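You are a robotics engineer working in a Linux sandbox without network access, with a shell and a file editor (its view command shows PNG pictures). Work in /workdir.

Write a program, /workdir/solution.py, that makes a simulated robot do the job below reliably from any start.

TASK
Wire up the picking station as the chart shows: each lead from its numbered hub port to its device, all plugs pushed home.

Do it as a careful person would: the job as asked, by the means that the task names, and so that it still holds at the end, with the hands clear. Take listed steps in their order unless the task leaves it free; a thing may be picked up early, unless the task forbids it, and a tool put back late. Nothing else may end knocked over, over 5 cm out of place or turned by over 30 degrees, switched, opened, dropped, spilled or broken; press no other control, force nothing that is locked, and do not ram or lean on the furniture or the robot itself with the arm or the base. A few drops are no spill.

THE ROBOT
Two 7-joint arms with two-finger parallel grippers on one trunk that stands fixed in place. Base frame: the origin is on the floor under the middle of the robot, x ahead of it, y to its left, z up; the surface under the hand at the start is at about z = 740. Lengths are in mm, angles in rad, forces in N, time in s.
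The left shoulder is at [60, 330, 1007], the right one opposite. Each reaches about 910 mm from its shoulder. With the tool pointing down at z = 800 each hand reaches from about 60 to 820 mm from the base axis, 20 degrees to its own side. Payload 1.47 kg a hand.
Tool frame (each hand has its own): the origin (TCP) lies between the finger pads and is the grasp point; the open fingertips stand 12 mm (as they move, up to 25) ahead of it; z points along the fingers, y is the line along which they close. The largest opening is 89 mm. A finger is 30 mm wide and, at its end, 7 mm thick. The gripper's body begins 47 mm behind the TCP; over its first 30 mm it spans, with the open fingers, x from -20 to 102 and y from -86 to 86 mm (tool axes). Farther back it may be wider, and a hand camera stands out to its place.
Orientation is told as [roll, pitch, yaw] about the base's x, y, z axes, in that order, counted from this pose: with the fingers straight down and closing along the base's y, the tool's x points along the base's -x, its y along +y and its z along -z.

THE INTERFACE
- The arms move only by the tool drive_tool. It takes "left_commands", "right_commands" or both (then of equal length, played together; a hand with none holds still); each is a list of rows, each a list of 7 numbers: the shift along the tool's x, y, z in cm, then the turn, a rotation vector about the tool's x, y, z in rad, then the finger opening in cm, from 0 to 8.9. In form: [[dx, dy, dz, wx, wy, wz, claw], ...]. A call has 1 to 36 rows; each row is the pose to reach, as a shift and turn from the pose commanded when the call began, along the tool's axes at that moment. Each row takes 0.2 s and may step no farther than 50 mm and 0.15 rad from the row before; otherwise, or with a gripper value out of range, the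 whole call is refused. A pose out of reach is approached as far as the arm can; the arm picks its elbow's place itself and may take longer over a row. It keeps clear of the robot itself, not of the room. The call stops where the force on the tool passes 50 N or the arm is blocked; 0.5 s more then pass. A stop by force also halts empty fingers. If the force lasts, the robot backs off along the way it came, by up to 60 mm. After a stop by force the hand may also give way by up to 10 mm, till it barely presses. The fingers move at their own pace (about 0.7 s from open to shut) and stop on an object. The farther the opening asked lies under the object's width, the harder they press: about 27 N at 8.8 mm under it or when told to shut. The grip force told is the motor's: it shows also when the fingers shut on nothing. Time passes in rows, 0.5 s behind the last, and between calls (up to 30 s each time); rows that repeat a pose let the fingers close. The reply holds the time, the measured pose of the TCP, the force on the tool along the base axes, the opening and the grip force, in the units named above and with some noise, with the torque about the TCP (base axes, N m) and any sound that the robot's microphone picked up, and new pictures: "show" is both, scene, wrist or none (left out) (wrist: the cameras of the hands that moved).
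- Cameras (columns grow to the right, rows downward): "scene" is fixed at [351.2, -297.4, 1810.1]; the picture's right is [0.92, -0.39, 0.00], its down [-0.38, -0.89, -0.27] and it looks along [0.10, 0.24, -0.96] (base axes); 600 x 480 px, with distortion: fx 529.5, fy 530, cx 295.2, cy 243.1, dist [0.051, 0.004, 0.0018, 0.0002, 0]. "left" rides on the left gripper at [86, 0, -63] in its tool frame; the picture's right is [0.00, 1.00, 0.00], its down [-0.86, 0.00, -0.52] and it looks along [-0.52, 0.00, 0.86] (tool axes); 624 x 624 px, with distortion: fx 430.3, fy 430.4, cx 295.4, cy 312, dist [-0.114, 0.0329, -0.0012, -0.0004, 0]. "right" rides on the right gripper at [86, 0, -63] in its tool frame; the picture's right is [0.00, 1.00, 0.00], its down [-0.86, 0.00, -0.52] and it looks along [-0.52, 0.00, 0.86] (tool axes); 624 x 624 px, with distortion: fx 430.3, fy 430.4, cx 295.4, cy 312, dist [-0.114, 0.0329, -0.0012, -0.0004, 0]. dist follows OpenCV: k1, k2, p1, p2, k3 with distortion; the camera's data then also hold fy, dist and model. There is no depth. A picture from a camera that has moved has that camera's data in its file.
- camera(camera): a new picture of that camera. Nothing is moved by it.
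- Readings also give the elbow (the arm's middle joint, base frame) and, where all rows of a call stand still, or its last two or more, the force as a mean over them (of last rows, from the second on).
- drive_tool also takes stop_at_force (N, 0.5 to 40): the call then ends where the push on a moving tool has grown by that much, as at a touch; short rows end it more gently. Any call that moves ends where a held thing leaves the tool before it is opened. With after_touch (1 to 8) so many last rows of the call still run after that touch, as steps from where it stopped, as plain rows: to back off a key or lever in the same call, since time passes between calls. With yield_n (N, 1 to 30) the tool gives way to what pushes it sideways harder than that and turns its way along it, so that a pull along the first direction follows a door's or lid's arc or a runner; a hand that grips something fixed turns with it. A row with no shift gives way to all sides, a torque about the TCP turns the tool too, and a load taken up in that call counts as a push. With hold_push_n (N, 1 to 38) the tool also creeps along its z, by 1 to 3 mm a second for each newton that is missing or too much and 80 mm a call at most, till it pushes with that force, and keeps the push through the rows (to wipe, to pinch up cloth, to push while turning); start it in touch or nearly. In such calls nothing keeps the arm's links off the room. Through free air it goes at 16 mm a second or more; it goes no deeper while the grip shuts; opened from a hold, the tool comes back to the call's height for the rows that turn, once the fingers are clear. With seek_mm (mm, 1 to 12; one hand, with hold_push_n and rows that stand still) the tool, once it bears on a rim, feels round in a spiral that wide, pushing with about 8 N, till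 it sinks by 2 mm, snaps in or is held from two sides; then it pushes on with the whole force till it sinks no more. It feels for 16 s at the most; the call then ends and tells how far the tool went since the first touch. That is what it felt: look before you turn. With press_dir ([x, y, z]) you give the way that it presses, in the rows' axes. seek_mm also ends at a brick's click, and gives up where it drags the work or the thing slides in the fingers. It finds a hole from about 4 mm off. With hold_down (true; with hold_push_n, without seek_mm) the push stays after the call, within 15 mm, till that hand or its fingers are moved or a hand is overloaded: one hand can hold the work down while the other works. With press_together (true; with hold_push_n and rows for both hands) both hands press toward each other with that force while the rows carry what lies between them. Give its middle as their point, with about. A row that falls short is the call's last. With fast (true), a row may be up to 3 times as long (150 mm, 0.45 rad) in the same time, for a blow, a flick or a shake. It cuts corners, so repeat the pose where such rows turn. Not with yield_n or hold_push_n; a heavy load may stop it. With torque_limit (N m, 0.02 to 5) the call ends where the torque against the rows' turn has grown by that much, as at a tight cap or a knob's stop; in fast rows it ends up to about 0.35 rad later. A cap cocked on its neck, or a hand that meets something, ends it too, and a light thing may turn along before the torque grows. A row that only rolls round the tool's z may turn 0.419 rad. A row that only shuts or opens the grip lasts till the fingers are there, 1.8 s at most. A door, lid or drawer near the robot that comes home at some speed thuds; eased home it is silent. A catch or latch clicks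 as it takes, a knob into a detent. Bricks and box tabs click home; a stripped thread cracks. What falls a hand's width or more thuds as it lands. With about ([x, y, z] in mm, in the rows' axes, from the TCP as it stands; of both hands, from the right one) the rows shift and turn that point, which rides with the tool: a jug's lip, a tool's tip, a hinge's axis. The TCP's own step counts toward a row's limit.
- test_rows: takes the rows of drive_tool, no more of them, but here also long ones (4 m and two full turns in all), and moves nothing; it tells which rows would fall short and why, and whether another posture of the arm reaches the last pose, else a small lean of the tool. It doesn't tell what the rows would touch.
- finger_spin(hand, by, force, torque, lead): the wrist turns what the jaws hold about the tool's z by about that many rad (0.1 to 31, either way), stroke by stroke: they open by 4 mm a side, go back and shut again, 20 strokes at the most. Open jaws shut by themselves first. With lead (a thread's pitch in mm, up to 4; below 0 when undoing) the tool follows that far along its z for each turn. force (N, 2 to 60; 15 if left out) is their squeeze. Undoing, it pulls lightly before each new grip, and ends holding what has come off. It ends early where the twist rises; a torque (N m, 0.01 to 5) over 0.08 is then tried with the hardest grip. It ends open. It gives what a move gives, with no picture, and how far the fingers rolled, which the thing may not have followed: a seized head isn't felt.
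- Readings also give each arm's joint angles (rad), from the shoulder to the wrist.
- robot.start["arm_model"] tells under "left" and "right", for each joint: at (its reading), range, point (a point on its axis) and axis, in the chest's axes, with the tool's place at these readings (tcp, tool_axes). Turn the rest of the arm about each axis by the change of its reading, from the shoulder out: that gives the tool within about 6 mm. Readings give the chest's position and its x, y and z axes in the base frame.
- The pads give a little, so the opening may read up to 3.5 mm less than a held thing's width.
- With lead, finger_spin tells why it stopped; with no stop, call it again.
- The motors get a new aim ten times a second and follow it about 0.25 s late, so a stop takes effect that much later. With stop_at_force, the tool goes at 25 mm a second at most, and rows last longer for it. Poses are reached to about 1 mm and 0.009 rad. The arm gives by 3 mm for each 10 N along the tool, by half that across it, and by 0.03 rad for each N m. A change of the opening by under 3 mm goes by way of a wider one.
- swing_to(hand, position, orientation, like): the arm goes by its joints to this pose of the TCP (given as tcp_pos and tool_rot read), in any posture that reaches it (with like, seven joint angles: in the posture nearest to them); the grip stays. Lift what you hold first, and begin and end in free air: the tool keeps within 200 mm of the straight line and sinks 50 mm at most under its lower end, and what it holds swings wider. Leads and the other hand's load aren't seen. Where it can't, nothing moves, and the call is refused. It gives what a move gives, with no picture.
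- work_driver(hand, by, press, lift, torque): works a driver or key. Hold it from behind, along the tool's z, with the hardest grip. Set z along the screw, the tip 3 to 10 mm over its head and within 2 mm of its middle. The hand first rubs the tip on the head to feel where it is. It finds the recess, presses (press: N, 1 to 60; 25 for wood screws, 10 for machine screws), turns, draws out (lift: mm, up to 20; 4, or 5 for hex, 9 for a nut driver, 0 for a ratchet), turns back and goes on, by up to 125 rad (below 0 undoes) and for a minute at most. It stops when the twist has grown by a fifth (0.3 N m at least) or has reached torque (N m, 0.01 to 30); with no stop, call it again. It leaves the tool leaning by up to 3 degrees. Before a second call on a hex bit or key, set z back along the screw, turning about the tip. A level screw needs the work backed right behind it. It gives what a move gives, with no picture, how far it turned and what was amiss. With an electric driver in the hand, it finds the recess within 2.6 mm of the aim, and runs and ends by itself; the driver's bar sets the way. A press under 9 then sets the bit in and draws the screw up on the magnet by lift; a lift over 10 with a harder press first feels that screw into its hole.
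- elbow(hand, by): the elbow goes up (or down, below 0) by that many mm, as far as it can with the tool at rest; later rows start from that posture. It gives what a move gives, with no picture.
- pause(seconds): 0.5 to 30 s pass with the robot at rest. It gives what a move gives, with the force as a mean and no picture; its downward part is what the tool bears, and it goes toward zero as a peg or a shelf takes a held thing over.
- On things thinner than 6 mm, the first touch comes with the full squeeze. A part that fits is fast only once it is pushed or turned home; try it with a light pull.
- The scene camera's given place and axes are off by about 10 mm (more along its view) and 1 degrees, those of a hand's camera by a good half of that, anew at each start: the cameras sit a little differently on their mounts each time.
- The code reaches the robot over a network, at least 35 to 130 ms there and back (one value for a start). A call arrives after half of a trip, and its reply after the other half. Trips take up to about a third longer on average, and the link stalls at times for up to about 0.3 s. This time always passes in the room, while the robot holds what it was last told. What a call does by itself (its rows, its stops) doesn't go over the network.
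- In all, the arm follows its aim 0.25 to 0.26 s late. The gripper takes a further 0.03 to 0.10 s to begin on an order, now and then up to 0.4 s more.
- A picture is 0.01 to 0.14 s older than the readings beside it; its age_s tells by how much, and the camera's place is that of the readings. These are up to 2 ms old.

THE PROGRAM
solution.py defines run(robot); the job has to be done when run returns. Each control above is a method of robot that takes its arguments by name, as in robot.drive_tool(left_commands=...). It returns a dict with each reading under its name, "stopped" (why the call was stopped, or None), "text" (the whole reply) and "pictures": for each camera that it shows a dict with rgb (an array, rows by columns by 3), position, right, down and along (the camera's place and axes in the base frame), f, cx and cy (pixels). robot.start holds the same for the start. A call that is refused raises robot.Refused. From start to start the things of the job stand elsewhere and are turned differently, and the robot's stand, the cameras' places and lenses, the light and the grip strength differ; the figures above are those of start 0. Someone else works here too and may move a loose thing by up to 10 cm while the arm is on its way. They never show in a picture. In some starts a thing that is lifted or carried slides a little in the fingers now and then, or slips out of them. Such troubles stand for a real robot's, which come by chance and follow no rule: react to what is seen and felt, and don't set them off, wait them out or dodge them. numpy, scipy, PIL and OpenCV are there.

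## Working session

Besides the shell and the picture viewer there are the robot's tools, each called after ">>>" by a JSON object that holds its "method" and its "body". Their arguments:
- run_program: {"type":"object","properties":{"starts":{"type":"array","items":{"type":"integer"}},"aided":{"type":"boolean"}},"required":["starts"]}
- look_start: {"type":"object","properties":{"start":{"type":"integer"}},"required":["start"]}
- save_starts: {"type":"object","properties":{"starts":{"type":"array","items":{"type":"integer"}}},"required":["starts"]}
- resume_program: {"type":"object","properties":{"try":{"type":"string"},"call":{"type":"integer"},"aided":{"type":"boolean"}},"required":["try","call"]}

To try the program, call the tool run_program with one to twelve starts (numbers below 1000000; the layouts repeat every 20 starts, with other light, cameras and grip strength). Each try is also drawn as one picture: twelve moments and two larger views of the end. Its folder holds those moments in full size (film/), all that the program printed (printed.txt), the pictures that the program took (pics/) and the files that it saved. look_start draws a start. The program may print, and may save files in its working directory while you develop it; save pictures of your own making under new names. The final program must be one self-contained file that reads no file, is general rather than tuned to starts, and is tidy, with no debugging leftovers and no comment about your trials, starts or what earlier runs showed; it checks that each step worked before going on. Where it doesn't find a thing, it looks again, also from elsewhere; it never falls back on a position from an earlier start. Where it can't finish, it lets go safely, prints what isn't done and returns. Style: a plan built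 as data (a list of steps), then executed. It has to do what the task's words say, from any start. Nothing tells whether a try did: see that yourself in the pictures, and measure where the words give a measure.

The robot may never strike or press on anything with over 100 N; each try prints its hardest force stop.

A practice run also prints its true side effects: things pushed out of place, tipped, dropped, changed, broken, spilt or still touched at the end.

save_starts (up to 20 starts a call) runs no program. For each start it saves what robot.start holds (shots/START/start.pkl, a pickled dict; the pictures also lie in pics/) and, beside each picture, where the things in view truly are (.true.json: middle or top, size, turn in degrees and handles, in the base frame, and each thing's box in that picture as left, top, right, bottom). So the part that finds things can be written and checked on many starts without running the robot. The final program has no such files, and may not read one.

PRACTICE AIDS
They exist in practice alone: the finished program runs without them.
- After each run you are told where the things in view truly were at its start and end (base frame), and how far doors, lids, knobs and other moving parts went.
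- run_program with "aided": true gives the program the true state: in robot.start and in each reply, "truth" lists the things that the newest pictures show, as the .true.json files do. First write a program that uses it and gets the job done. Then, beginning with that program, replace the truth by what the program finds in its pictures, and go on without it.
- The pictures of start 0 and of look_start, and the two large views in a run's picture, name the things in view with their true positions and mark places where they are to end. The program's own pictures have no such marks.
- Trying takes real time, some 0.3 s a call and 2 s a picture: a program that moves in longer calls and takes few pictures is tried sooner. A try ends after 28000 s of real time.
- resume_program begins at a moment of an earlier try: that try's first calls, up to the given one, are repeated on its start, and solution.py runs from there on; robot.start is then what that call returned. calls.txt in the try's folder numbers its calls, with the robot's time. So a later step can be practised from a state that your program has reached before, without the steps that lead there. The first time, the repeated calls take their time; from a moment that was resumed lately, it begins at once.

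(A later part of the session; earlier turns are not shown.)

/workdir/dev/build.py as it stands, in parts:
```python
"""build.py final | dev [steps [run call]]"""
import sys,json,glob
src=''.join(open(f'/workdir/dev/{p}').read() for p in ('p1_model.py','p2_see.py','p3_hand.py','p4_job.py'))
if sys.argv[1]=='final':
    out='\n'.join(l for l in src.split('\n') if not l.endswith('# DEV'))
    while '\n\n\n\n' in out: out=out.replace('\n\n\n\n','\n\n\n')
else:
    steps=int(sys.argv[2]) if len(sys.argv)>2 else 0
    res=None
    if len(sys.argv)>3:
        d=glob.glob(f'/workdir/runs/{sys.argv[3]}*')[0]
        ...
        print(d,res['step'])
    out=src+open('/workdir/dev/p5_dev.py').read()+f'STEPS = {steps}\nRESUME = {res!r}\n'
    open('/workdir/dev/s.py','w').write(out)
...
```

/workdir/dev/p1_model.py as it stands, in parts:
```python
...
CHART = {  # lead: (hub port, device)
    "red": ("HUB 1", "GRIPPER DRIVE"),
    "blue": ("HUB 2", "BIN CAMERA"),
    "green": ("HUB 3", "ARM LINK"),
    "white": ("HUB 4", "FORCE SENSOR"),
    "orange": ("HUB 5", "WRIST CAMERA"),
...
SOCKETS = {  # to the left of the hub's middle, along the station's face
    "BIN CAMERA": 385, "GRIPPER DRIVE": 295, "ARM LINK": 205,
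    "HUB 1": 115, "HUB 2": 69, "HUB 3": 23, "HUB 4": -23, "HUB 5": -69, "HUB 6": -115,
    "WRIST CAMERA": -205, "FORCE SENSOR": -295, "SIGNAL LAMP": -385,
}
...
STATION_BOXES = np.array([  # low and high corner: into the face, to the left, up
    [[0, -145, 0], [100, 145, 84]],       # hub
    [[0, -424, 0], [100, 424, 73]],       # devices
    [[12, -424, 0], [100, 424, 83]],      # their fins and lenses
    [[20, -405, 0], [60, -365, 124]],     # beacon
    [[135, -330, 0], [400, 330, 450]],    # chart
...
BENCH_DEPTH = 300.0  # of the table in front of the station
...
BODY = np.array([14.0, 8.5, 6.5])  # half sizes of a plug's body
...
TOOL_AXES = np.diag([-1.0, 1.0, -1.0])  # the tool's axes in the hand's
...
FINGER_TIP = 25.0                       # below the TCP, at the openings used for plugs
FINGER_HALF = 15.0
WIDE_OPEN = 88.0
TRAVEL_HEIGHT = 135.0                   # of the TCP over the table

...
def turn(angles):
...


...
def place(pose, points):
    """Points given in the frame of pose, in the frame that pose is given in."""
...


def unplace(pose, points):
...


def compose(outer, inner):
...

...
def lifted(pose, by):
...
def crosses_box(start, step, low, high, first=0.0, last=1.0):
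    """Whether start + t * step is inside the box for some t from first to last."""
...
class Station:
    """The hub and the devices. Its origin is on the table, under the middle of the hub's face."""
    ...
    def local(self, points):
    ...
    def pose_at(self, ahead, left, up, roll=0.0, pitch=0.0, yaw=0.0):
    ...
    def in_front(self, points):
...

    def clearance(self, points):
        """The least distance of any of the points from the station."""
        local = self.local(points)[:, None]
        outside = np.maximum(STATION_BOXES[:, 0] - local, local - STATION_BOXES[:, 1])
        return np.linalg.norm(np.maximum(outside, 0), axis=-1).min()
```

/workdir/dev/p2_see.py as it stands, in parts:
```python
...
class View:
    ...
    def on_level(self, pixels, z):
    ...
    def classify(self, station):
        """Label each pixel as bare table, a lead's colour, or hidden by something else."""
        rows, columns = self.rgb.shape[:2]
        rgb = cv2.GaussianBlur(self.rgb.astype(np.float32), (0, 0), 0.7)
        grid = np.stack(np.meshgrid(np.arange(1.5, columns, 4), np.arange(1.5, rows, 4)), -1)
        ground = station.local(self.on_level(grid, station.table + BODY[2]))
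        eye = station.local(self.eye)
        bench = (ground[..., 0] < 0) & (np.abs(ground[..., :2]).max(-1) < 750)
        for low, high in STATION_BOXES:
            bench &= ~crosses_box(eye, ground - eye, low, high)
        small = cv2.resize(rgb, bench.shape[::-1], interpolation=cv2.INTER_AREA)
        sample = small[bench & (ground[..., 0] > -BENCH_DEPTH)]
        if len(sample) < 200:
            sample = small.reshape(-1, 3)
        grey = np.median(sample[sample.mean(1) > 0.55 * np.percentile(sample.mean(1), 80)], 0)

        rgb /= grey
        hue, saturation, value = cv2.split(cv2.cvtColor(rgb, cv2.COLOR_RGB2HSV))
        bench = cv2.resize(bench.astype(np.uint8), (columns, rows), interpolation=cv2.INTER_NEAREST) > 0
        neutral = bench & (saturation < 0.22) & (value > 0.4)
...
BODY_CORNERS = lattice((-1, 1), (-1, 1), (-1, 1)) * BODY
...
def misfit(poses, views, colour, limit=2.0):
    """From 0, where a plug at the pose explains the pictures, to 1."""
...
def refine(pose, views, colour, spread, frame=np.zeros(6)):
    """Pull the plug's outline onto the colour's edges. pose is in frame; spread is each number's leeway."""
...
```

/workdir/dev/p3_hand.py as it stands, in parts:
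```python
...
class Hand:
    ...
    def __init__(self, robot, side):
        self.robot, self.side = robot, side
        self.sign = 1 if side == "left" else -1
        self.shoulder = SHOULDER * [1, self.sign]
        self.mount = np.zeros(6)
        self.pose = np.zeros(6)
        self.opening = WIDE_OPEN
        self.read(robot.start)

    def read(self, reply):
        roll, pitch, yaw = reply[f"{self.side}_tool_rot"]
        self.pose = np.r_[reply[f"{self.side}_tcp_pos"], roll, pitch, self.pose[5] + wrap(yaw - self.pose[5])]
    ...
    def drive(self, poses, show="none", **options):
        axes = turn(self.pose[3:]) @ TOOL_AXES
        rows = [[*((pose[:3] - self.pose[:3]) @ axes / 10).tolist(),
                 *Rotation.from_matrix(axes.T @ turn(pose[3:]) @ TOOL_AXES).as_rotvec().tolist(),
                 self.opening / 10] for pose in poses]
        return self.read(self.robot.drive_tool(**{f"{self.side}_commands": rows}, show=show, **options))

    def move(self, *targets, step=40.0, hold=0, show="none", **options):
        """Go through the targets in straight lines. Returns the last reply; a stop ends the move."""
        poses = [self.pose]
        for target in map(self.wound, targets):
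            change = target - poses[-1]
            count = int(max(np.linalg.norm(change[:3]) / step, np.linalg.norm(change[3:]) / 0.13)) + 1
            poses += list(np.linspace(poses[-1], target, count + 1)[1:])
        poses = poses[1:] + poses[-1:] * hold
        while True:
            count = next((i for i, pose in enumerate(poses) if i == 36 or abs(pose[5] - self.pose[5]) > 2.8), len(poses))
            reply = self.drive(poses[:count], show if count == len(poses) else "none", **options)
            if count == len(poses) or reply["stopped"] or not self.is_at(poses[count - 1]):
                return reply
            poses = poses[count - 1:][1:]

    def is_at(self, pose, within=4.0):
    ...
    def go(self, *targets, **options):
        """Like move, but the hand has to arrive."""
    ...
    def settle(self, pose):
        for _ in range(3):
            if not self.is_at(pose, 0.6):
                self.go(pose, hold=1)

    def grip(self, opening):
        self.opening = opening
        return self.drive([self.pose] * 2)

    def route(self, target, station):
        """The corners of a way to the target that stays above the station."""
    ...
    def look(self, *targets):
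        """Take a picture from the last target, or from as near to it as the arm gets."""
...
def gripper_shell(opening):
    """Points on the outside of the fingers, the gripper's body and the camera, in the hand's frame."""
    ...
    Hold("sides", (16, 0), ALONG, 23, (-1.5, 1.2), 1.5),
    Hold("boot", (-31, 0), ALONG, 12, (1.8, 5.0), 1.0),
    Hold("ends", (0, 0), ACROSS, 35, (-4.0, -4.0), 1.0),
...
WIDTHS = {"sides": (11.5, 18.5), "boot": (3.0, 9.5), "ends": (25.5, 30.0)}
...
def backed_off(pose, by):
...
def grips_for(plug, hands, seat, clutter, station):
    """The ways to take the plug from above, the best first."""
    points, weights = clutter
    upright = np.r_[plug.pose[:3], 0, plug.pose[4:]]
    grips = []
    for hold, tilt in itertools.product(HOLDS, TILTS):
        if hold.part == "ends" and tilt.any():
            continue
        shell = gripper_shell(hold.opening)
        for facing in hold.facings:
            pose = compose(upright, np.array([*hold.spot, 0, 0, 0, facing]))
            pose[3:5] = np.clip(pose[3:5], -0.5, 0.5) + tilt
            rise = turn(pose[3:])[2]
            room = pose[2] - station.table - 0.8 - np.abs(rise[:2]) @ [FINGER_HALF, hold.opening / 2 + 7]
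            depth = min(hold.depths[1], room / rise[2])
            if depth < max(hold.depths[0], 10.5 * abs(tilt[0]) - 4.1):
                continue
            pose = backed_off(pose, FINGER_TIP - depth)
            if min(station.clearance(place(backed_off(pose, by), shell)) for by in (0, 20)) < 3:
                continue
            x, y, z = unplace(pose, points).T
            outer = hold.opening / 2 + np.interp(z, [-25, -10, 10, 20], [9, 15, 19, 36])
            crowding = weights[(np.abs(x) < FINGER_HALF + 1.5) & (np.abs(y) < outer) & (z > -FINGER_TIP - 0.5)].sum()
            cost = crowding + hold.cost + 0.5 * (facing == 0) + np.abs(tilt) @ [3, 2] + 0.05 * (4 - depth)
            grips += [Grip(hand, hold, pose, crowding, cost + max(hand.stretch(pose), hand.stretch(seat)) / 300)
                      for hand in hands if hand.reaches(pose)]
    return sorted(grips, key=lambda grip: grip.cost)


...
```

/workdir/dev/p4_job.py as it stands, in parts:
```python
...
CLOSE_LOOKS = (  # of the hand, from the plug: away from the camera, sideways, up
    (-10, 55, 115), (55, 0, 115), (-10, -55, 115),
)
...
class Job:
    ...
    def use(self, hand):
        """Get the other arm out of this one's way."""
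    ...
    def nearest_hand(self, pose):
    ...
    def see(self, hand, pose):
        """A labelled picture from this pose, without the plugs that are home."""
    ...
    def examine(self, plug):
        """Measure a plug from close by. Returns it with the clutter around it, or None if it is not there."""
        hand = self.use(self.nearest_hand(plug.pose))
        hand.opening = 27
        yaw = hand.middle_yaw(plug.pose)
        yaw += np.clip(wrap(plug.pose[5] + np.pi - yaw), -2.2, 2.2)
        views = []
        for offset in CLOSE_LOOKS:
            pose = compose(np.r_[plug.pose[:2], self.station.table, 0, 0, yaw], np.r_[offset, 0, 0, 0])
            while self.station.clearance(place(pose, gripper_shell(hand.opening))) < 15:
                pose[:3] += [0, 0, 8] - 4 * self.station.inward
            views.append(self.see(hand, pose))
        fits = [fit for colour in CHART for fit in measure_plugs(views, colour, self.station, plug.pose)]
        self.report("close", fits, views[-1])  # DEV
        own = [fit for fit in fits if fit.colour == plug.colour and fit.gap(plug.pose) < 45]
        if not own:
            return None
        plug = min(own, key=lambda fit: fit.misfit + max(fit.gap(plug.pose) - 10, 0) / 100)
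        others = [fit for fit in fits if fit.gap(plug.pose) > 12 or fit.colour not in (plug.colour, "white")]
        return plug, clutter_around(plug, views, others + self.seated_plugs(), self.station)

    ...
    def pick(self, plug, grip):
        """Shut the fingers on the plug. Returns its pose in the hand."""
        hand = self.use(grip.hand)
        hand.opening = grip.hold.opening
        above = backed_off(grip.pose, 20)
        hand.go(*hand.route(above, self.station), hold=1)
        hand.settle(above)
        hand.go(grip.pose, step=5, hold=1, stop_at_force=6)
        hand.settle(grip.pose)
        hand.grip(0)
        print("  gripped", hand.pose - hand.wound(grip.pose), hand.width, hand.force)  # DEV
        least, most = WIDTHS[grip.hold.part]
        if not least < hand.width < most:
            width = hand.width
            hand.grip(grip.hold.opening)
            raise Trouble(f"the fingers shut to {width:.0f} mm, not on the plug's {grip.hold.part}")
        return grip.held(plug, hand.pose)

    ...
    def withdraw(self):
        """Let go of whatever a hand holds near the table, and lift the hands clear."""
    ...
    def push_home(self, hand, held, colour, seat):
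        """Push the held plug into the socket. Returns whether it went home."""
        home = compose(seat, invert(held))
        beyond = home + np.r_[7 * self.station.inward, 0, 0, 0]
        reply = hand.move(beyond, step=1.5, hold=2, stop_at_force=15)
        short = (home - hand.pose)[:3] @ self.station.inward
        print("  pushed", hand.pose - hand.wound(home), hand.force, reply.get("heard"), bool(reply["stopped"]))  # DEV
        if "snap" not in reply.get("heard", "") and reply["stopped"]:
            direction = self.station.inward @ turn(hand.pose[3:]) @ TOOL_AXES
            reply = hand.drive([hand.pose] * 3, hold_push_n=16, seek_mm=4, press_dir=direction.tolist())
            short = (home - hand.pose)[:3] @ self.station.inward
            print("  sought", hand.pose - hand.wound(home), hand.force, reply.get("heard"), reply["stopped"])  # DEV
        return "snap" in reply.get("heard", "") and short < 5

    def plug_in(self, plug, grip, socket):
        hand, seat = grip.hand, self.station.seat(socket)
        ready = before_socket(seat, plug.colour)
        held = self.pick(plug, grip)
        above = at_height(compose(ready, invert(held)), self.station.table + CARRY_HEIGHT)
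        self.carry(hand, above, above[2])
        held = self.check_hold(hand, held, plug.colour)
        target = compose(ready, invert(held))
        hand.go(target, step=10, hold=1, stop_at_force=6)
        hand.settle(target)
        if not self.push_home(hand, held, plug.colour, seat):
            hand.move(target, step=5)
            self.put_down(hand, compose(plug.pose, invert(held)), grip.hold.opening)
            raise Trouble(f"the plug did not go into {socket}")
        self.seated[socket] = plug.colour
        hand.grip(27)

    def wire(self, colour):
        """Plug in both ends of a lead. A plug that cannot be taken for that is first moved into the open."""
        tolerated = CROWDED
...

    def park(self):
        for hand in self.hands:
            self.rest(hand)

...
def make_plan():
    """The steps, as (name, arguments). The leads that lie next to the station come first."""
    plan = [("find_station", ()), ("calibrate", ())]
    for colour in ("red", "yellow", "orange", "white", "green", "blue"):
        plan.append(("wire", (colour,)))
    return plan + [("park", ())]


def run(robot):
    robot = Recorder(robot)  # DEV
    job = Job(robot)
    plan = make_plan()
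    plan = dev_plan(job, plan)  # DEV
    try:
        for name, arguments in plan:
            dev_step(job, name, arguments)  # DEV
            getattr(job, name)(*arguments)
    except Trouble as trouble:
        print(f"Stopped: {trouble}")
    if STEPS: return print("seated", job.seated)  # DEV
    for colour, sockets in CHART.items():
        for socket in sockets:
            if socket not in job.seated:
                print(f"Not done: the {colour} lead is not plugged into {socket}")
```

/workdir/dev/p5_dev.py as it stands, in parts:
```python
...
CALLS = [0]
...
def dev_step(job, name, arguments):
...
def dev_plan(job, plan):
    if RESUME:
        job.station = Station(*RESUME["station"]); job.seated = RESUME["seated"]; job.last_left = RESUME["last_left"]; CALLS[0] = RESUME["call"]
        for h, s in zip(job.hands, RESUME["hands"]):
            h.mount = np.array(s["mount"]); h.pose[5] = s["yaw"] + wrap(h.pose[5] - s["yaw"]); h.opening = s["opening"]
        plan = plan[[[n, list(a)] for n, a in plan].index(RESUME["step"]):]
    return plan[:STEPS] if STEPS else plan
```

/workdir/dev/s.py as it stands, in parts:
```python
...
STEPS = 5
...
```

View /workdir/v/a.png

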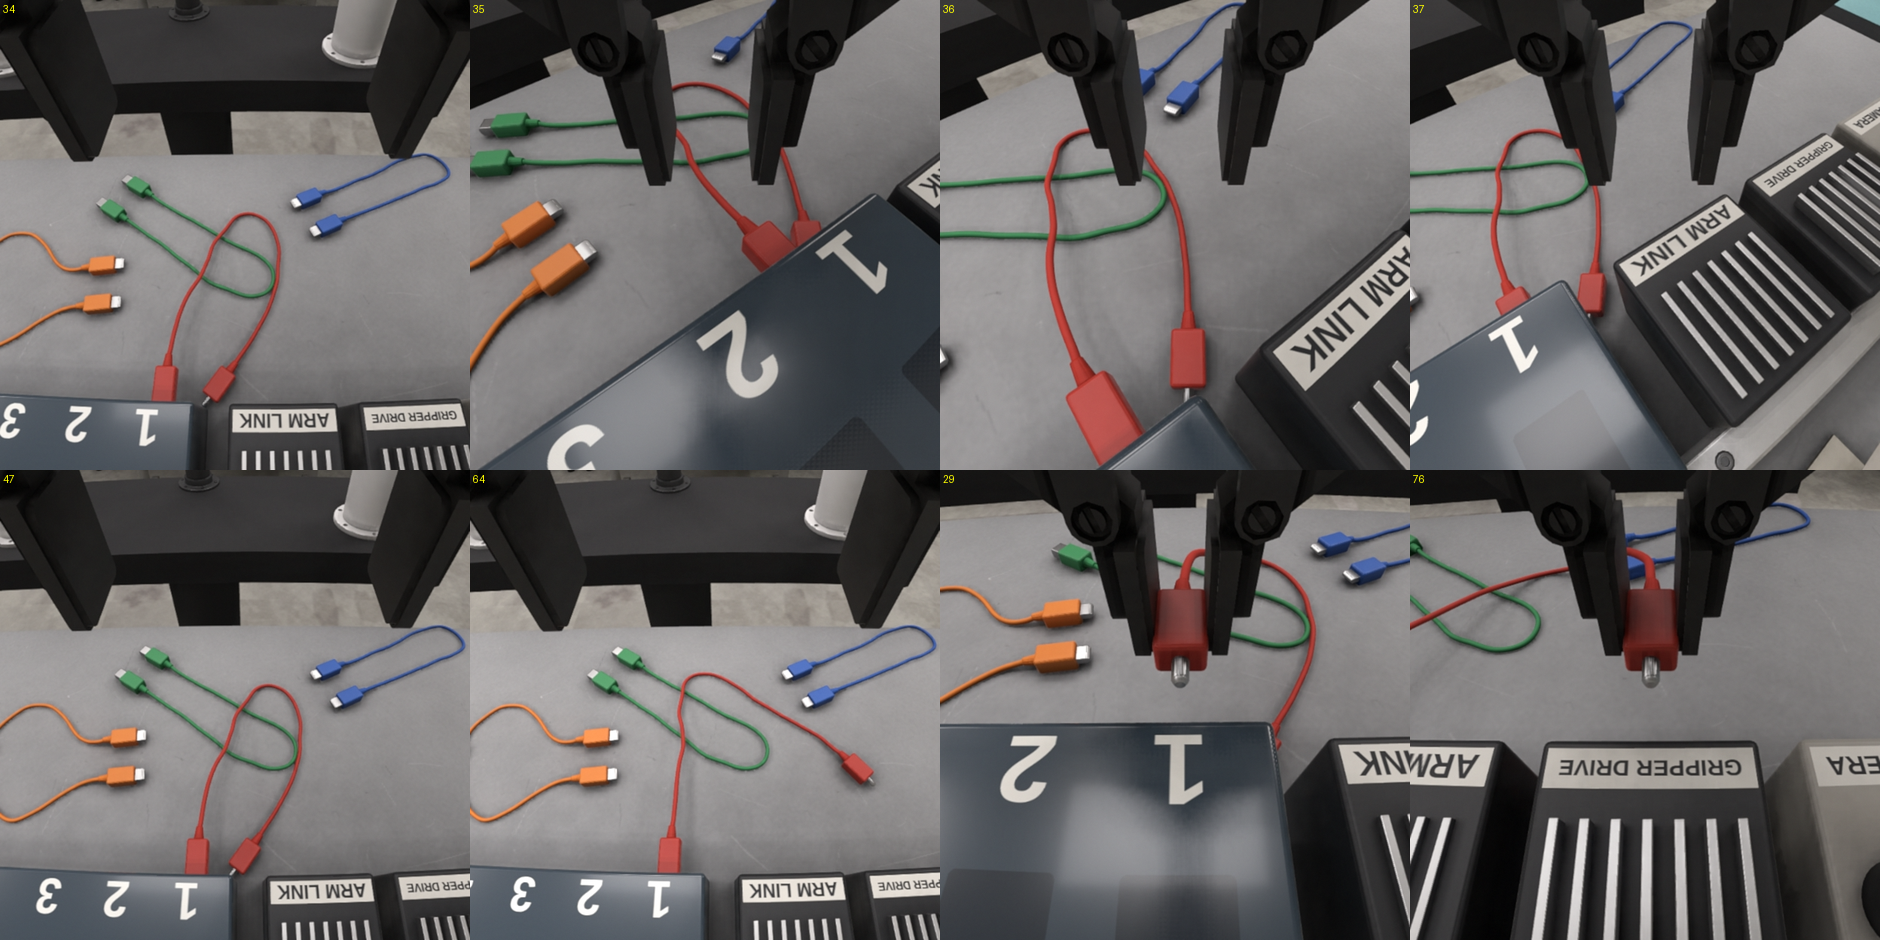

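```bash
cd /workdir/dev; python3 - <<'E'
def sub(f,pairs):
    s=open(f).read()
    for a,b in pairs:
        assert a in s,(f,a)
        s=s.replace(a,b)
    open(f,'w').write(s)
sub('p1_model.py',[('''    def clearance(self, points):''','''    def hides(self, points, eye):
        start, end = self.local(eye), self.local(points)
        return np.any([crosses_box(start, end - start, low, high) for low, high in STATION_BOXES], 0)

    def clearance(self, points):'''),
('''FINGER_HALF = 15.0
''','''FINGER_HALF = 15.0
CAMERA = np.array([-86.0, 0.0, 63.0])   # in the hand's frame
''')])
sub('p2_see.py',[('''        ground = station.local(self.on_level(grid, station.table + BODY[2]))
        eye = station.local(self.eye)
        bench = (ground[..., 0] < 0) & (np.abs(ground[..., :2]).max(-1) < 750)
        for low, high in STATION_BOXES:
            bench &= ~crosses_box(eye, ground - eye, low, high)
''','''        ground = self.on_level(grid, station.table + BODY[2])
        ahead = station.in_front(ground)
        bench = (ahead > 0) & (np.linalg.norm(ground - station.pose[:3], axis=-1) < 800)
        bench &= ~station.hides(ground, self.eye)
'''),("(ground[..., 0] > -BENCH_DEPTH)","(ahead < BENCH_DEPTH)")])
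sub('p3_hand.py',[('''        self.read(robot.start)

''','''        self.read(robot.start)
        self.aim = self.pose  # the pose that the arm is taken to be commanded to

'''),
('''        axes = turn(self.pose[3:]) @ TOOL_AXES
        rows = [[*((pose[:3] - self.pose[:3]) @ axes / 10).tolist(),''','''        axes = turn(self.aim[3:]) @ TOOL_AXES
        rows = [[*((pose[:3] - self.aim[:3]) @ axes / 10).tolist(),'''),
('''        return self.read(self.robot.drive_tool(**{f"{self.side}_commands": rows}, show=show, **options))
''','''        reply = self.read(self.robot.drive_tool(**{f"{self.side}_commands": rows}, show=show, **options))
        arrived = not reply["stopped"] and self.is_at(poses[-1], 2.0)
        self.aim = 0.55 * poses[-1] + 0.45 * self.pose if arrived else self.pose
        return reply
'''),
("        poses = [self.pose]\n","        poses = [self.aim]\n"),
('''        for _ in range(3):
            if not self.is_at(pose, 0.6):
                self.go(pose, hold=1)
''','''        for _ in range(2):
            if not self.is_at(pose, 1.0):
                self.go(pose, hold=1)
'''),
('''    def grip(self, opening):
        self.opening = opening
        return self.drive([self.pose] * 2)''','''    def grip(self, opening, show="none"):
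        self.opening = opening
        return self.drive([self.aim] * 2, show)'''),
('''            if depth < max(hold.depths[0], 10.5 * abs(tilt[0]) - 4.1):
                continue
''','''            bite = depth + (hold.part == "boot") * 12 * np.cos(facing) * np.sin(tilt[1])
            if bite < max(hold.depths[0], 10.5 * abs(tilt[0]) - 4.1):
                continue
'''),
("ALONG, 12, (1.8, 5.0), 1.0)","ALONG, 12, (2.0, 5.5), 1.0)"),
])
sub('p4_job.py',[('''            while self.station.clearance(place(pose, gripper_shell(hand.opening))) < 15:
                pose[:3] += [0, 0, 8] - 4 * self.station.inward
            views.append(self.see(hand, pose))
''','''            for _ in range(12):
                if self.station.hides(corners[self.station.in_front(corners) > 2], place(pose, CAMERA)).any():
                    pose[:3] -= 7 * self.station.inward
            while self.station.clearance(place(pose, gripper_shell(hand.opening))) < 15:
                pose[:3] += [0, 0, 8] - 2 * self.station.inward
            views.append(self.see(hand, pose))
'''),
('''        views = []
        for offset in CLOSE_LOOKS:''','''        views, corners = [], place(plug.pose, BODY_CORNERS)
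        for offset in CLOSE_LOOKS:'''),
('''        hand.grip(0)
        print("  gripped"''','''        hand.grip(0, "wrist")
        print("  gripped"'''),
("hand.drive([hand.pose] * 3,","hand.drive([hand.aim] * 3,"),
('''        self.seated[socket] = plug.colour
        hand.grip(27)
''','''        self.seated[socket] = plug.colour
        hand.grip(27)
        aside = unplace(seat, compose(hand.pose, held)[:3])[1]
        self.station = Station(*self.station.pose_at(0, 0.35 * np.clip(aside, -1.5, 1.5), 0)[[0, 1, 2, 5]])
'''),
('''    def park(self):''','''    def press_again(self, socket, out):
        """Grip a plug that sticks out of its socket by so much and push it. Returns whether it is there."""
        seat = self.station.seat(socket)
        hand = self.use(self.nearest_hand(seat))
        pose = compose(seat, np.array([-6 - out, 0, 0, 0, 0.17, np.pi]))
        pose = backed_off(pose, FINGER_TIP - 4)
        hand.opening = 27
        hand.go(*hand.route(pose, self.station)[:-1], lifted(pose, 25))
        hand.go(pose, step=5, hold=1, stop_at_force=5)
        hand.grip(0)
        there = hand.width > WIDTHS["sides"][0]
        if there:
            hand.move(pose + np.r_[(out + 6) * self.station.inward, 0, 0, 0], step=1.5, hold=2, stop_at_force=15)
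        hand.grip(27)
        self.withdraw()
        return there

    def inspect(self):
        """Look down on the sockets: press home what sticks out, and plug in again what is missing."""
        for left in (-295, -70, 70, 295):
            pose = self.station.pose_at(-85, left, 160, pitch=0.3, yaw=np.pi)
            hand = self.use(self.nearest_hand(pose))
            hand.opening = WIDE_OPEN
            view = hand.look(*hand.route(pose, self.station)).classify(self.station)
            for socket, colour in list(self.seated.items()):
                if abs(SOCKETS[socket] - left) > 100 or SOCKETS[socket] * left < 0:
                    continue
                seat = self.station.seat(socket)
                fits = [refine(np.array([-out, 0, 0, 0, 0, 0]), [view], colour, (4, 1, 0.3, 0, 0, 0.02), seat)
                        for out in (0, 6)]
                scores = [misfit(compose(seat, fit), [view], colour)[0] for fit in fits]
                out = -fits[np.argmin(scores)][0]
                print("  inspect", socket, round(out, 1), np.round(scores, 2), CALLS[0])  # DEV
                if min(scores) > 0.45 or out > 1.8:
                    if not self.press_again(socket, np.clip(out, 0, 10)):
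                        del self.seated[socket]
        for colour in CHART:
            self.wire(colour)

    def park(self):'''),
('''plan + [("park", ())]''','''plan + [("inspect", ()), ("park", ())]'''),
('''    if STEPS: return print("seated", job.seated)  # DEV
''','''    dev_step(job, "end", ())  # DEV
    if STEPS: return print("seated", job.seated)  # DEV
'''),
])
sub('p5_dev.py',[("h.opening = s[\"opening\"]","h.opening = s[\"opening\"]; h.aim = h.pose")])
E
python3 build.py dev; python3 -c "import s"
```

```text
(no output)
```

>>> {"method": "run_program", "body": {"starts": [1,6]}}

```text
start 1: the program ran to its end; ended at 664 s after 240 calls; force stops 0; side effects: none; picture: runs/009_start1/film.png
truly, at the start (base frame, mm): blue lead middle [406.0, 312.0, 742.0]; blue plug middle [412.0, 192.0, 746.0], turned -167.0 degrees; blue plug middle [455.0, 202.0, 746.0], turned -167.0 degrees; red lead middle [522.0, 253.0, 742.0]; red plug middle [558.0, 138.0, 746.0], turned -152.0 degrees; red plug middle [596.0, 158.0, 746.0], turned -152.0 degrees; green lead middle [471.0, -48.0, 742.0]; green plug middle [425.0, -155.0, 746.0], turned 155.0 degrees; green plug middle [465.0, -173.0, 746.0], turned 155.0 degrees; orange lead middle [521.0, -113.0, 742.0]; orange plug middle [509.0, 9.0, 746.0], turned -12.0 degrees; orange plug middle [552.0, 0.0, 746.0], turned -12.0 degrees; white lead middle [422.0, -364.0, 742.0]; white plug middle [371.0, -252.0, 746.0], turned 14.0 degrees; white plug middle [414.0, -241.0, 746.0], turned 14.0 degrees; yellow lead middle [558.0, -336.0, 742.0]
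truly, at the end (base frame, mm): blue lead middle [550.0, 177.0, 773.0]; blue plug middle [630.0, 19.0, 785.0], turned -90.0 degrees; blue plug middle [630.0, 335.0, 785.0], turned -90.0 degrees; red lead middle [521.0, 154.0, 761.0]; red plug middle [631.0, 65.0, 785.0], turned -90.0 degrees; red plug middle [630.0, 245.0, 784.0], turned -90.0 degrees; green lead middle [522.0, 56.0, 763.0]; green plug middle [632.0, -27.0, 785.0], turned -90.0 degrees; green plug middle [632.0, 155.0, 785.0], turned -90.0 degrees; orange lead middle [518.0, -194.0, 762.0]; orange plug middle [631.0, -119.0, 785.0], turned -90.0 degrees; orange plug middle [631.0, -255.0, 785.0], turned -90.0 degrees; white lead middle [536.0, -209.0, 769.0]; white plug middle [633.0, -73.0, 785.0], turned -90.0 degrees; white plug middle [633.0, -345.0, 785.0], turned -90.0 degrees; yellow lead middle [537.0, -301.0, 763.0]
 1.29] 2.15 0.0 True
  gripped [-0.05  0.52  0.32 -0.   -0.    0.  ] 17.1 [-0.13 -0.03  0.23]
  in hand [ -6.07   0.   -21.3    0.    -0.     3.14] [ 0.02 -0.44 -0.46  0.   -0.03  0.01] [0.31] [0.26] [606.2, -27.3, 854.0, -0.002, -0.008, -3.1431853071795857]
   heard 201 snap
  pushed [ 0.46  0.29  0.1   0.01 -0.01  0.01] [-0.9  0.4 -1.4] snap True
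== wire ('blue',) call 203 t 552.4
  overview #205 bl[-188.4, 252.4, 6.5]r0.00p0.00h-79m0.14 bl[-231.4, 242.5, 6.5]r0.00p0.00h-79m0.16
  close #208 bl[-233.2, 239.8, 6.5]r0.00p0.00h-78m0.14 bl[-190.1, 250.1, 6.5]r0.00p0.00h-77m0.14
  grip BIN CAMERA left sides (-5.5, 0) 27 [452.45 205.8  767.68   0.     0.     1.8 ] 1.9 0.0 True
  grip BIN CAMERA left sides (-5.5, 0) 27 [452.45 205.8  767.68   0.     0.     1.8 ] 1.9 0.0 True
  gripped [ 0.15  0.   -0.18  0.   -0.01 -0.  ] 17.3 [-0.26  0.14  0.08]
  in hand [ -5.57   0.   -20.79   0.    -0.01  -3.14] [ 0.09  0.11 -0.57  0.   -0.03  0.01] [0.35] [0.31] [610.2, 336.1, 854.7, -0.002, -0.007, 3.143185307179586]
   heard 216 snap
  pushed [ 2.12  0.11  0.2  -0.   -0.01  0.  ] [-12.89  -0.58   5.68] snap False
  overview #219 bl[-228.9, 239.8, 6.5]r0.00p0.00h-94m0.20
  close #222 bl[-230.6, 238.3, 8.8]r0.08p0.01h-91m0.14
  grip HUB 2 left sides (-5.5, 0) 27 [413.34 194.   770.    -0.    -0.01   1.55] 2.16 0.0 True
  grip HUB 2 left sides (-5.5, 0) 27 [413.34 194.   770.    -0.    -0.01   1.55] 2.16 0.0 True
  gripped [ 0.26 -0.    0.1  -0.    0.    0.  ] 17.3 [-0.09  0.04  0.35]
  in hand [ -5.48   0.   -21.11   0.     0.     3.14] [ 0.25  0.64 -2.26  0.    0.   -0.01] [0.35] [0.22] [610.1, 18.3, 854.1, -0.005, -0.002, 3.1360000000000006]
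  pushed [-5.13 -1.04  1.82 -0.   -0.01  0.  ] [-2.5  0.5  3.4] None True
   heard 231 snap
  sought [ 3.57 -0.34  2.92 -0.01 -0.05 -0.01] [-7.9   1.75  2.99] snap stopped in row 3 (left hand): it sank and bears again, or is held from two sides; the commanded pose is now the measured one
== inspect () call 233 t 637.9
  inspect SIGNAL LAMP -0.0 [0.1 0.1] 235
  inspect WRIST CAMERA 0.0 [0.09 0.09] 235
  inspect FORCE SENSOR 0.2 [0.16 0.17] 235
  inspect HUB 6 -0.6 [0.15 0.15] 236
  inspect HUB 5 -0.3 [0.19 0.19] 236
  inspect HUB 4 -0.4 [0.19 0.21] 236
  inspect HUB 1 -2.5 [0.1 0.1] 238
  inspect HUB 3 -2.3 [0.14 0.14] 238
  inspect HUB 2 -2.1 [0.1 0.1] 238
  inspect GRIPPER DRIVE -2.2 [0.09 0.09] 239
  inspect ARM LINK -2.2 [0.1 0.1] 239
  inspect BIN CAMERA -2.3 [0.12 0.12] 239
== park () call 239 t 660.0
== end () call 240 t 664.0

start 6: the program ran to its end; ended at 32 s after 16 calls; force stops 0; side effects: none; picture: runs/009_start6/film.png
truly, at the start (base frame, mm): blue lead middle [292.0, 169.0, 744.0]; blue plug middle [233.0, 60.0, 746.0], turned 158.0 degrees; blue plug middle [260.0, 60.0, 746.0], turned 153.0 degrees; red lead middle [353.0, 234.0, 743.0]; red plug middle [335.0, 115.0, 747.0], turned 180.0 degrees; red plug middle [372.0, 116.0, 746.0], turned 180.0 degrees; green lead middle [230.0, -113.0, 742.0]; green plug middle [249.0, -234.0, 746.0], turned -161.0 degrees; green plug middle [291.0, -220.0, 746.0], turned -161.0 degrees; orange lead middle [332.0, -197.0, 742.0]; orange plug middle [333.0, -74.0, 746.0], turned -26.0 degrees; orange plug middle [373.0, -93.0, 746.0], turned -26.0 degrees; white lead middle [312.0, -444.0, 742.0]; white plug middle [266.0, -329.0, 746.0], turned 11.0 degrees; white plug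 middle [310.0, -321.0, 746.0], turned 11.0 degrees; yellow lead middle [422.0, -388.0, 742.0]
truly, at the end (base frame, mm): blue lead middle [292.0, 169.0, 744.0]; blue plug middle [233.0, 60.0, 746.0], turned 158.0 degrees; blue plug middle [260.0, 60.0, 746.0], turned 153.0 degrees; red lead middle [353.0, 234.0, 743.0]; red plug middle [335.0, 115.0, 747.0], turned 180.0 degrees; red plug middle [372.0, 116.0, 746.0], turned 180.0 degrees; green lead middle [230.0, -113.0, 742.0]; green plug middle [249.0, -234.0, 746.0], turned -161.0 degrees; orange lead middle [332.0, -197.0, 742.0]; orange plug middle [333.0, -74.0, 746.0], turned -26.0 degrees; orange plug middle [373.0, -93.0, 746.0], turned -26.0 degrees; white lead middle [312.0, -444.0, 742.0]; white plug middle [266.0, -329.0, 746.0], turned 11.0 degrees; white plug middle [310.0, -321.0, 746.0], turned 11.0 degrees; yellow lead middle [422.0, -388.0, 742.0]; yellow plug middle [396.0, -270.0, 746.0], turned 2.0 degrees
== find_station () call 0 t 0.0
station 2.0
station 2.0
station 2.999761915137357
station 7.996798485448218
== calibrate () call 2 t 4.9
   ! 4 ['left hand out of reach, approached as far as the arm can: row 7 (row 7: the arm would meet the other arm; short by 14.0 mm and 0.0 rad)']
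   ! 10 ["right hand out of reach, approached as far as the arm can: row 6 (row 6: the arm would meet the robot's body; short by 17.0 mm and 0.052 rad)"]
   ! 13 ['right hand out of reach, approached as far as the arm can: row 4 (row 4: joint 2, 7 at its end (1 is at the shoulder); short by 7.0 mm and 0.087 rad)']
   ! 14 ["right hand out of reach, approached as far as the arm can: row 4 (row 4: the arm would meet the robot's body; short by 28.0 mm and 0.07 rad)"]
calibration [493.89 -99.82 739.43   0.     0.    -0.  ] 0.17 [ 1.35  0.95  0.59 -0.01 -0.    0.  ] [-5.47  1.75 -2.08  0.01 -0.   -0.  ]
calibration [493.89 -99.82 739.43   0.     0.    -0.  ] 0.17 [ 1.35  0.95  0.59 -0.01 -0.    0.  ] [-5.47  1.75 -2.07  0.01 -0.   -0.  ]
   ! 15 ['right hand out of reach, approached as far as the arm can: row 4 (row 4: joint 2, 7 at its end (1 is at the shoulder); short by 3.0 mm and 0.052 rad)']
   ! 16 ['right hand out of reach, approached as far as the arm can: row 1 (row 1: joint 2, 7 at its end (1 is at the shoulder); short by 5.0 mm and 0.105 rad)']
Stopped: the right hand did not get to [ 353.39 -339.53  784.43    0.      0.     -1.57]: None
== end () call 16 t 32.0
Not done: the red lead is not plugged into HUB 1
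Not done: the red lead is not plugged into GRIPPER DRIVE
Not done: the blue lead is not plugged into HUB 2
Not done: the blue lead is not plugged into BIN CAMERA
Not done: the green lead is not plugged into HUB 3
Not done: the green lead is not plugged into ARM LINK
Not done: the white lead is not plugged into HUB 4
Not done: the white lead is not plugged into FORCE SENSOR
Not done: the orange lead is not plugged into HUB 5
Not done: the orange lead is not plugged into WRIST CAMERA
Not done: the yellow lead is not plugged into HUB 6
Not done: the yellow lead is not plugged into SIGNAL LAMP
```

```bash
cd /workdir; cat > dev/lg.sh <<'E'
#!/bin/bash
# compact log
grep -v "heard .* snap" /workdir/runs/$1*/printed.txt | awk '!(($1=="grip") && $0==p){print} {p=$0}' | sed -E 's/ \[[-0-9., e]+, [-0-9., e]+\]$//; s/stopped in row 3 \((left|right) hand\): //; s/; the commanded pose.*//; s/r0.00p0.00//g; s/, 6.5\]/]/g; s/  +/ /g; s/hand out of reach, approached as far as the arm can: //' | cut -c1-${2:-190}
E
chmod +x dev/lg.sh; dev/lg.sh 009_start1 | head -90
```

```text
== find_station () call 0 t 0.0
station 7.968155765770859
== calibrate () call 0 t 0.0
calibration [643.9 -48.65 739.65 0. 0. -0. ] 0.35 [ 7.59 -1.33 -1.59 0.01 -0. 0.01] [-2.93 -0.15 -2.81 0.01 -0.01 0.01]
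calibration [643.9 -48.65 739.65 0. 0. -0. ] 0.35 [ 7.59 -1.33 -1.59 0.01 -0. 0.01] [-2.93 -0.15 -2.81 0.01 -0.01 0.01]
 table 740.2 [-0.2 0.1 1.1] [ 463.9 -279.2 765.2 -0. -0. -1.57]
calibration [643.83 -48.61 740.18 0. 0. -0. ] 0.31 [ 7.88 -1.53 -2.27 0. -0. 0.01] [-2.95 0.27 -3.31 0.01 -0.01 0.01]
== wire ('red',) call 17 t 43.6
 overview #19 re[-45.7, 206.5]h-62m0.10 re[-84.5, 185.8]h-64m0.14
 close #22 re[-47.5, 205.1, 7.7]r0.07p0.01h-62m0.10 re[-86.6, 184.5, 8.1]r0.00p0.01h-63m0.11
 grip HUB 1 left sides (-5.5, 0) 27 [554.87 140.53 769.33 0. -0.01 2.05] 2.09 0.0 True
 gripped [ 0.03 -0.03 0.47 0. -0. 0. ] 16.8 [-0.04 0.14 -0.04]
 in hand [ -5.49 0. -21.47 0. -0. 3.14] [ 1.9 0.79 -3.21 0. 0.01 -0.01] [0.39] [0.15]
 pushed [ 2.64 -1.39 1.45 -0. -0. 0. ] [-10.27 1.36 5.45] snap False
 overview #32 re[-20.6, 199.6]h11m0.10
 close #35 re[-20.3, 199.1]h11m0.14
 grip GRIPPER DRIVE left sides (-5.5, 0) 27 [614.54 148.31 768.16 0. 0.17 -2.95] 2.32 0.0 True
 gripped [ 0.06 -0.21 -0.16 -0. 0. 0. ] 16.5 [-0.04 0. -0.03]
 in hand [ -5.36 0. -22.58 0. 0.17 3.14] [ 2.21 0.34 -1.59 0. -0.08 0.01] [0.43] [0.3]
 pushed [ 2.82 -0.62 -0.1 0. -0.01 -0. ] [-9.28 -0.04 3.32] snap False
== wire ('yellow',) call 46 t 112.9
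 overview #48 ye[-74.3, -165.2]h96m0.15 ye[-118.2, -168.3]h97m0.17
 close #51 ye[-74.4, -165.7]h94m0.12 ye[-118.3, -169.0]h95m0.12
 grip SIGNAL LAMP right sides (-5.5, 0) 27 [ 569.76 -220.51 767.68 0. 0. -1.5 ] 1.93 0.0 False
 grip SIGNAL LAMP right sides (-5.5, 0) 27 [ 570.03 -224.53 770.14 0. 0.17 -1.5 ] 2.41 0.0 True
 gripped [-0.73 0.23 0.46 0. 0. -0.01] 16.9 [-0.05 -0.12 0.2 ]
 in hand [ -5.05 0. -25.15 0. 0.17 -3.14] [ 3.6 -0.77 -1.66 0. 0.09 -0. ] [0.38] [0.16]
 pushed [ 2.55 -0.49 -0. -0. -0.01 -0. ] [-9.29 0.41 3.43] snap False
 overview #63 ye[-118.1, -167.9]h94m0.19
 close #66 ye[-118.1, -168.8]h95m0.13
 grip HUB 6 right sides (-5.5, 0) 27 [ 526.19 -223.75 767.68 0. 0. -1.49] 1.98 0.0 True
 gripped [ 0.01 -0.05 -0.18 0. 0. -0. ] 16.9 [ 0. -0.18 0.03]
 in hand [ -5.51 0. -20.83 0. 0. -3.14] [ 3.58 -0.46 -1.31 0. 0.02 0.01] [0.36] [0.17]
 pushed [ 2.83 -0.23 0.2 0. -0.01 0. ] [-10.83 -2.23 4.63] snap False
== wire ('orange',) call 75 t 191.3
 overview #76 or[-92.4, 50.9]h78m0.14 or[-135.6, 60.0]h79m0.16
 close #81 or[-88.9, 50.2]h78m0.14 or[-132.3, 59.6]h79m0.17
 grip WRIST CAMERA right sides (-5.5, 0) 27 [553.78 -4.67 767.68 0. 0. -1.79] 1.97 0.0 True
 gripped [ 0.62 0.37 0.02 -0. 0.01 0. ] 17.2 [-0.31 -0.21 0.27]
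 in hand [ -4.9 0. -21.05 0. 0. 3.14] [ 2.76 -0.63 -1.85 0. 0.04 -0.01] [0.29] [0.15]
 pushed [ 2.59 -0.25 0.1 0. -0.01 0. ] [-12.14 -0.33 6.1 ] snap False
 overview #95 or[-124.4, -2.3]h77m0.15
 close #99 or[-126.4, 0.3]h75m0.15
 grip HUB 5 right sides (-5.5, 0) 27 [515.95 -54.65 770.48 0. 0. -1.84] 2.17 0.0 True
 gripped [ 0.25 -0.15 -0.18 0.01 -0. -0. ] 17.4 [ 0.11 -0.02 0.04]
 in hand [ -5.62 0. -23.61 0. -0. -3.14] [ 2.53 -0.66 -1.66 0. 0.09 0.01] [0.3] [0.15]
 pushed [ 2.15 0.05 0.4 0. -0.01 -0. ] [-12.7 -1.41 5.92] snap False
== wire ('white',) call 110 t 291.1
 overview #111 wh[-232.2, -193.0]h97m0.29 wh[-274.6, -202.6]h99m0.33
 close #114 wh[-273.7, -203.1, 11.3]r-1.08p-0.09h102m0.24 wh[-231.0, -194.1]h98m0.27
 grip FORCE SENSOR right sides (-5.5, 0) 27 [ 413.61 -249.25 767.68 0. 0. -1.43] 1.9 0.0 True
 gripped [-0.41 -0.55 0.42 -0.01 -0. -0. ] 17.3 [-0.25 0.14 -0.15]
 in hand [ -6.08 0. -21.39 0. -0. -3.14] [ 0.92 -0.04 0.88 0. -0.11 -0.01] [0.77] [0.69]
 pushed [ 1.98 -0.13 0. -0. -0.01 -0. ] [-14.68 1.26 5.04] snap True
 overview #125 wh[-272.6, -200.9]h106m0.34
 close #128 wh[-272.4, -202.6]h107m0.28
 grip HUB 4 right sides (-5.5, 0) 27 [ 372.99 -257.55 767.68 0. 0. -1.28] 2.08 0.0 True
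 gripped [-0.39 0.75 -0.28 0. -0. 0. ] 16.9 [-0.15 0.17 0.49]
 in hand [ -4.73 0. -20.71 0. -0. 3.14] [ 0.57 -0.03 0.61 0. -0.09 -0.01] [0.7] [0.63]
 pushed [ 1.15 0.11 0.1 0. -0.01 -0. ] [-0.5 0.3 0.2] snap True
== wire ('green',) call 138 t 372.6
 overview #140 gr[-217.2, -103.1]h-118m0.17 gr[-177.7, -121.1]h-118m0.27
 close #145 gr[-218.2, -102.6]h-116m0.13 gr[-179.0, -120.8]h-116m0.20
 grip ARM LINK left boot (-31, 0) 12 [ 474.68 -140.73 768.06 -0.2 0. 1.11] 11.28 7.55 False
 grip ARM LINK left sides (-5.5, 0) 22 [ 464.63 -159.51 771.19 -0.2 0.17 1.11] 38.83 35.25 True
 shift to [-108.96 -20.75 6.5 ] 4.254267017586289
 gripped [-0.78 0.13 0.24 0. 0. 0. ] 7.7 [0.32 0. 0.25]
 overview #157 gr[-218.0, -99.4]h-108m0.17 gr[-89.8, -35.0]h-72m0.26
 close #160 gr[-88.8, -35.9]h-72m0.21
 grip ARM LINK left boot (-31, 0) 12 [545.19 -56.23 766.18 0. 0. 1.89] 2.99 0.0 False
 grip ARM LINK left sides (-5.5, 0) 22 [550.88 -73.27 769.43 0. 0.32 1.89] 7.96 4.75 True
 shift to [-88.82 44.06 6.5 ] 5.034589336067541
 gripped [-0.09 -0.37 -0.18 -0.01 0. -0. ] 7.7 [-0.16 -0.05 -0.28]
 overview #172 gr[-76.2, 46.0]h-40m0.11 gr[-218.3, -97.4]h-104m0.16
 close #175 gr[-74.6, 44.0]h-40m0.11
 grip ARM LINK left sides (-5.5, 0) 27 [562.22 0.21 768.16 0. 0.17 2.44] 2.38 0.0 True
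 gripped [-0.72 0.09 -0.26 0. -0. -0. ] 17.2 [0.14 0.05 0.43]
 in hand [ -6.09 0. -22.57 0. 0.17 -3.14] [ 2.03 0.57 -3.7 0. -0.04 -0. ] [0.41] [0.28]
 pushed [ 0.06 -0.3 0.4 -0.01 -0. -0. ] [-1.3 0.6 -0.2] snap True
 overview #189 gr[-197.1, -52.4]h-108m0.15
 close #192 gr[-197.0, -52.9]h-106m0.11
 grip HUB 3 right sides (-5.5, 0) 27 [448.35 -97.42 767.68 0. 0. 1.29] 2.15 0.0 True
 gripped [-0.05 0.52 0.32 -0. -0. 0. ] 17.1 [-0.13 -0.03 0.23]
 in hand [ -6.07 0. -21.3 0. -0. 3.14] [ 0.02 -0.44 -0.46 0. -0.03 0.01] [0.31] [0.26]
 pushed [ 0.46 0.29 0.1 0.01 -0.01 0.01] [-0.9 0.4 -1.4] snap True
== wire ('blue',) call 203 t 552.4
 overview #205 bl[-188.4, 252.4]h-79m0.14 bl[-231.4, 242.5]h-79m0.16
 close #208 bl[-233.2, 239.8]h-78m0.14 bl[-190.1, 250.1]h-77m0.14
 grip BIN CAMERA left sides (-5.5, 0) 27 [452.45 205.8 767.68 0. 0. 1.8 ] 1.9 0.0 True
 gripped [ 0.15 0. -0.18 0. -0.01 -0. ] 17.3 [-0.26 0.14 0.08]
```

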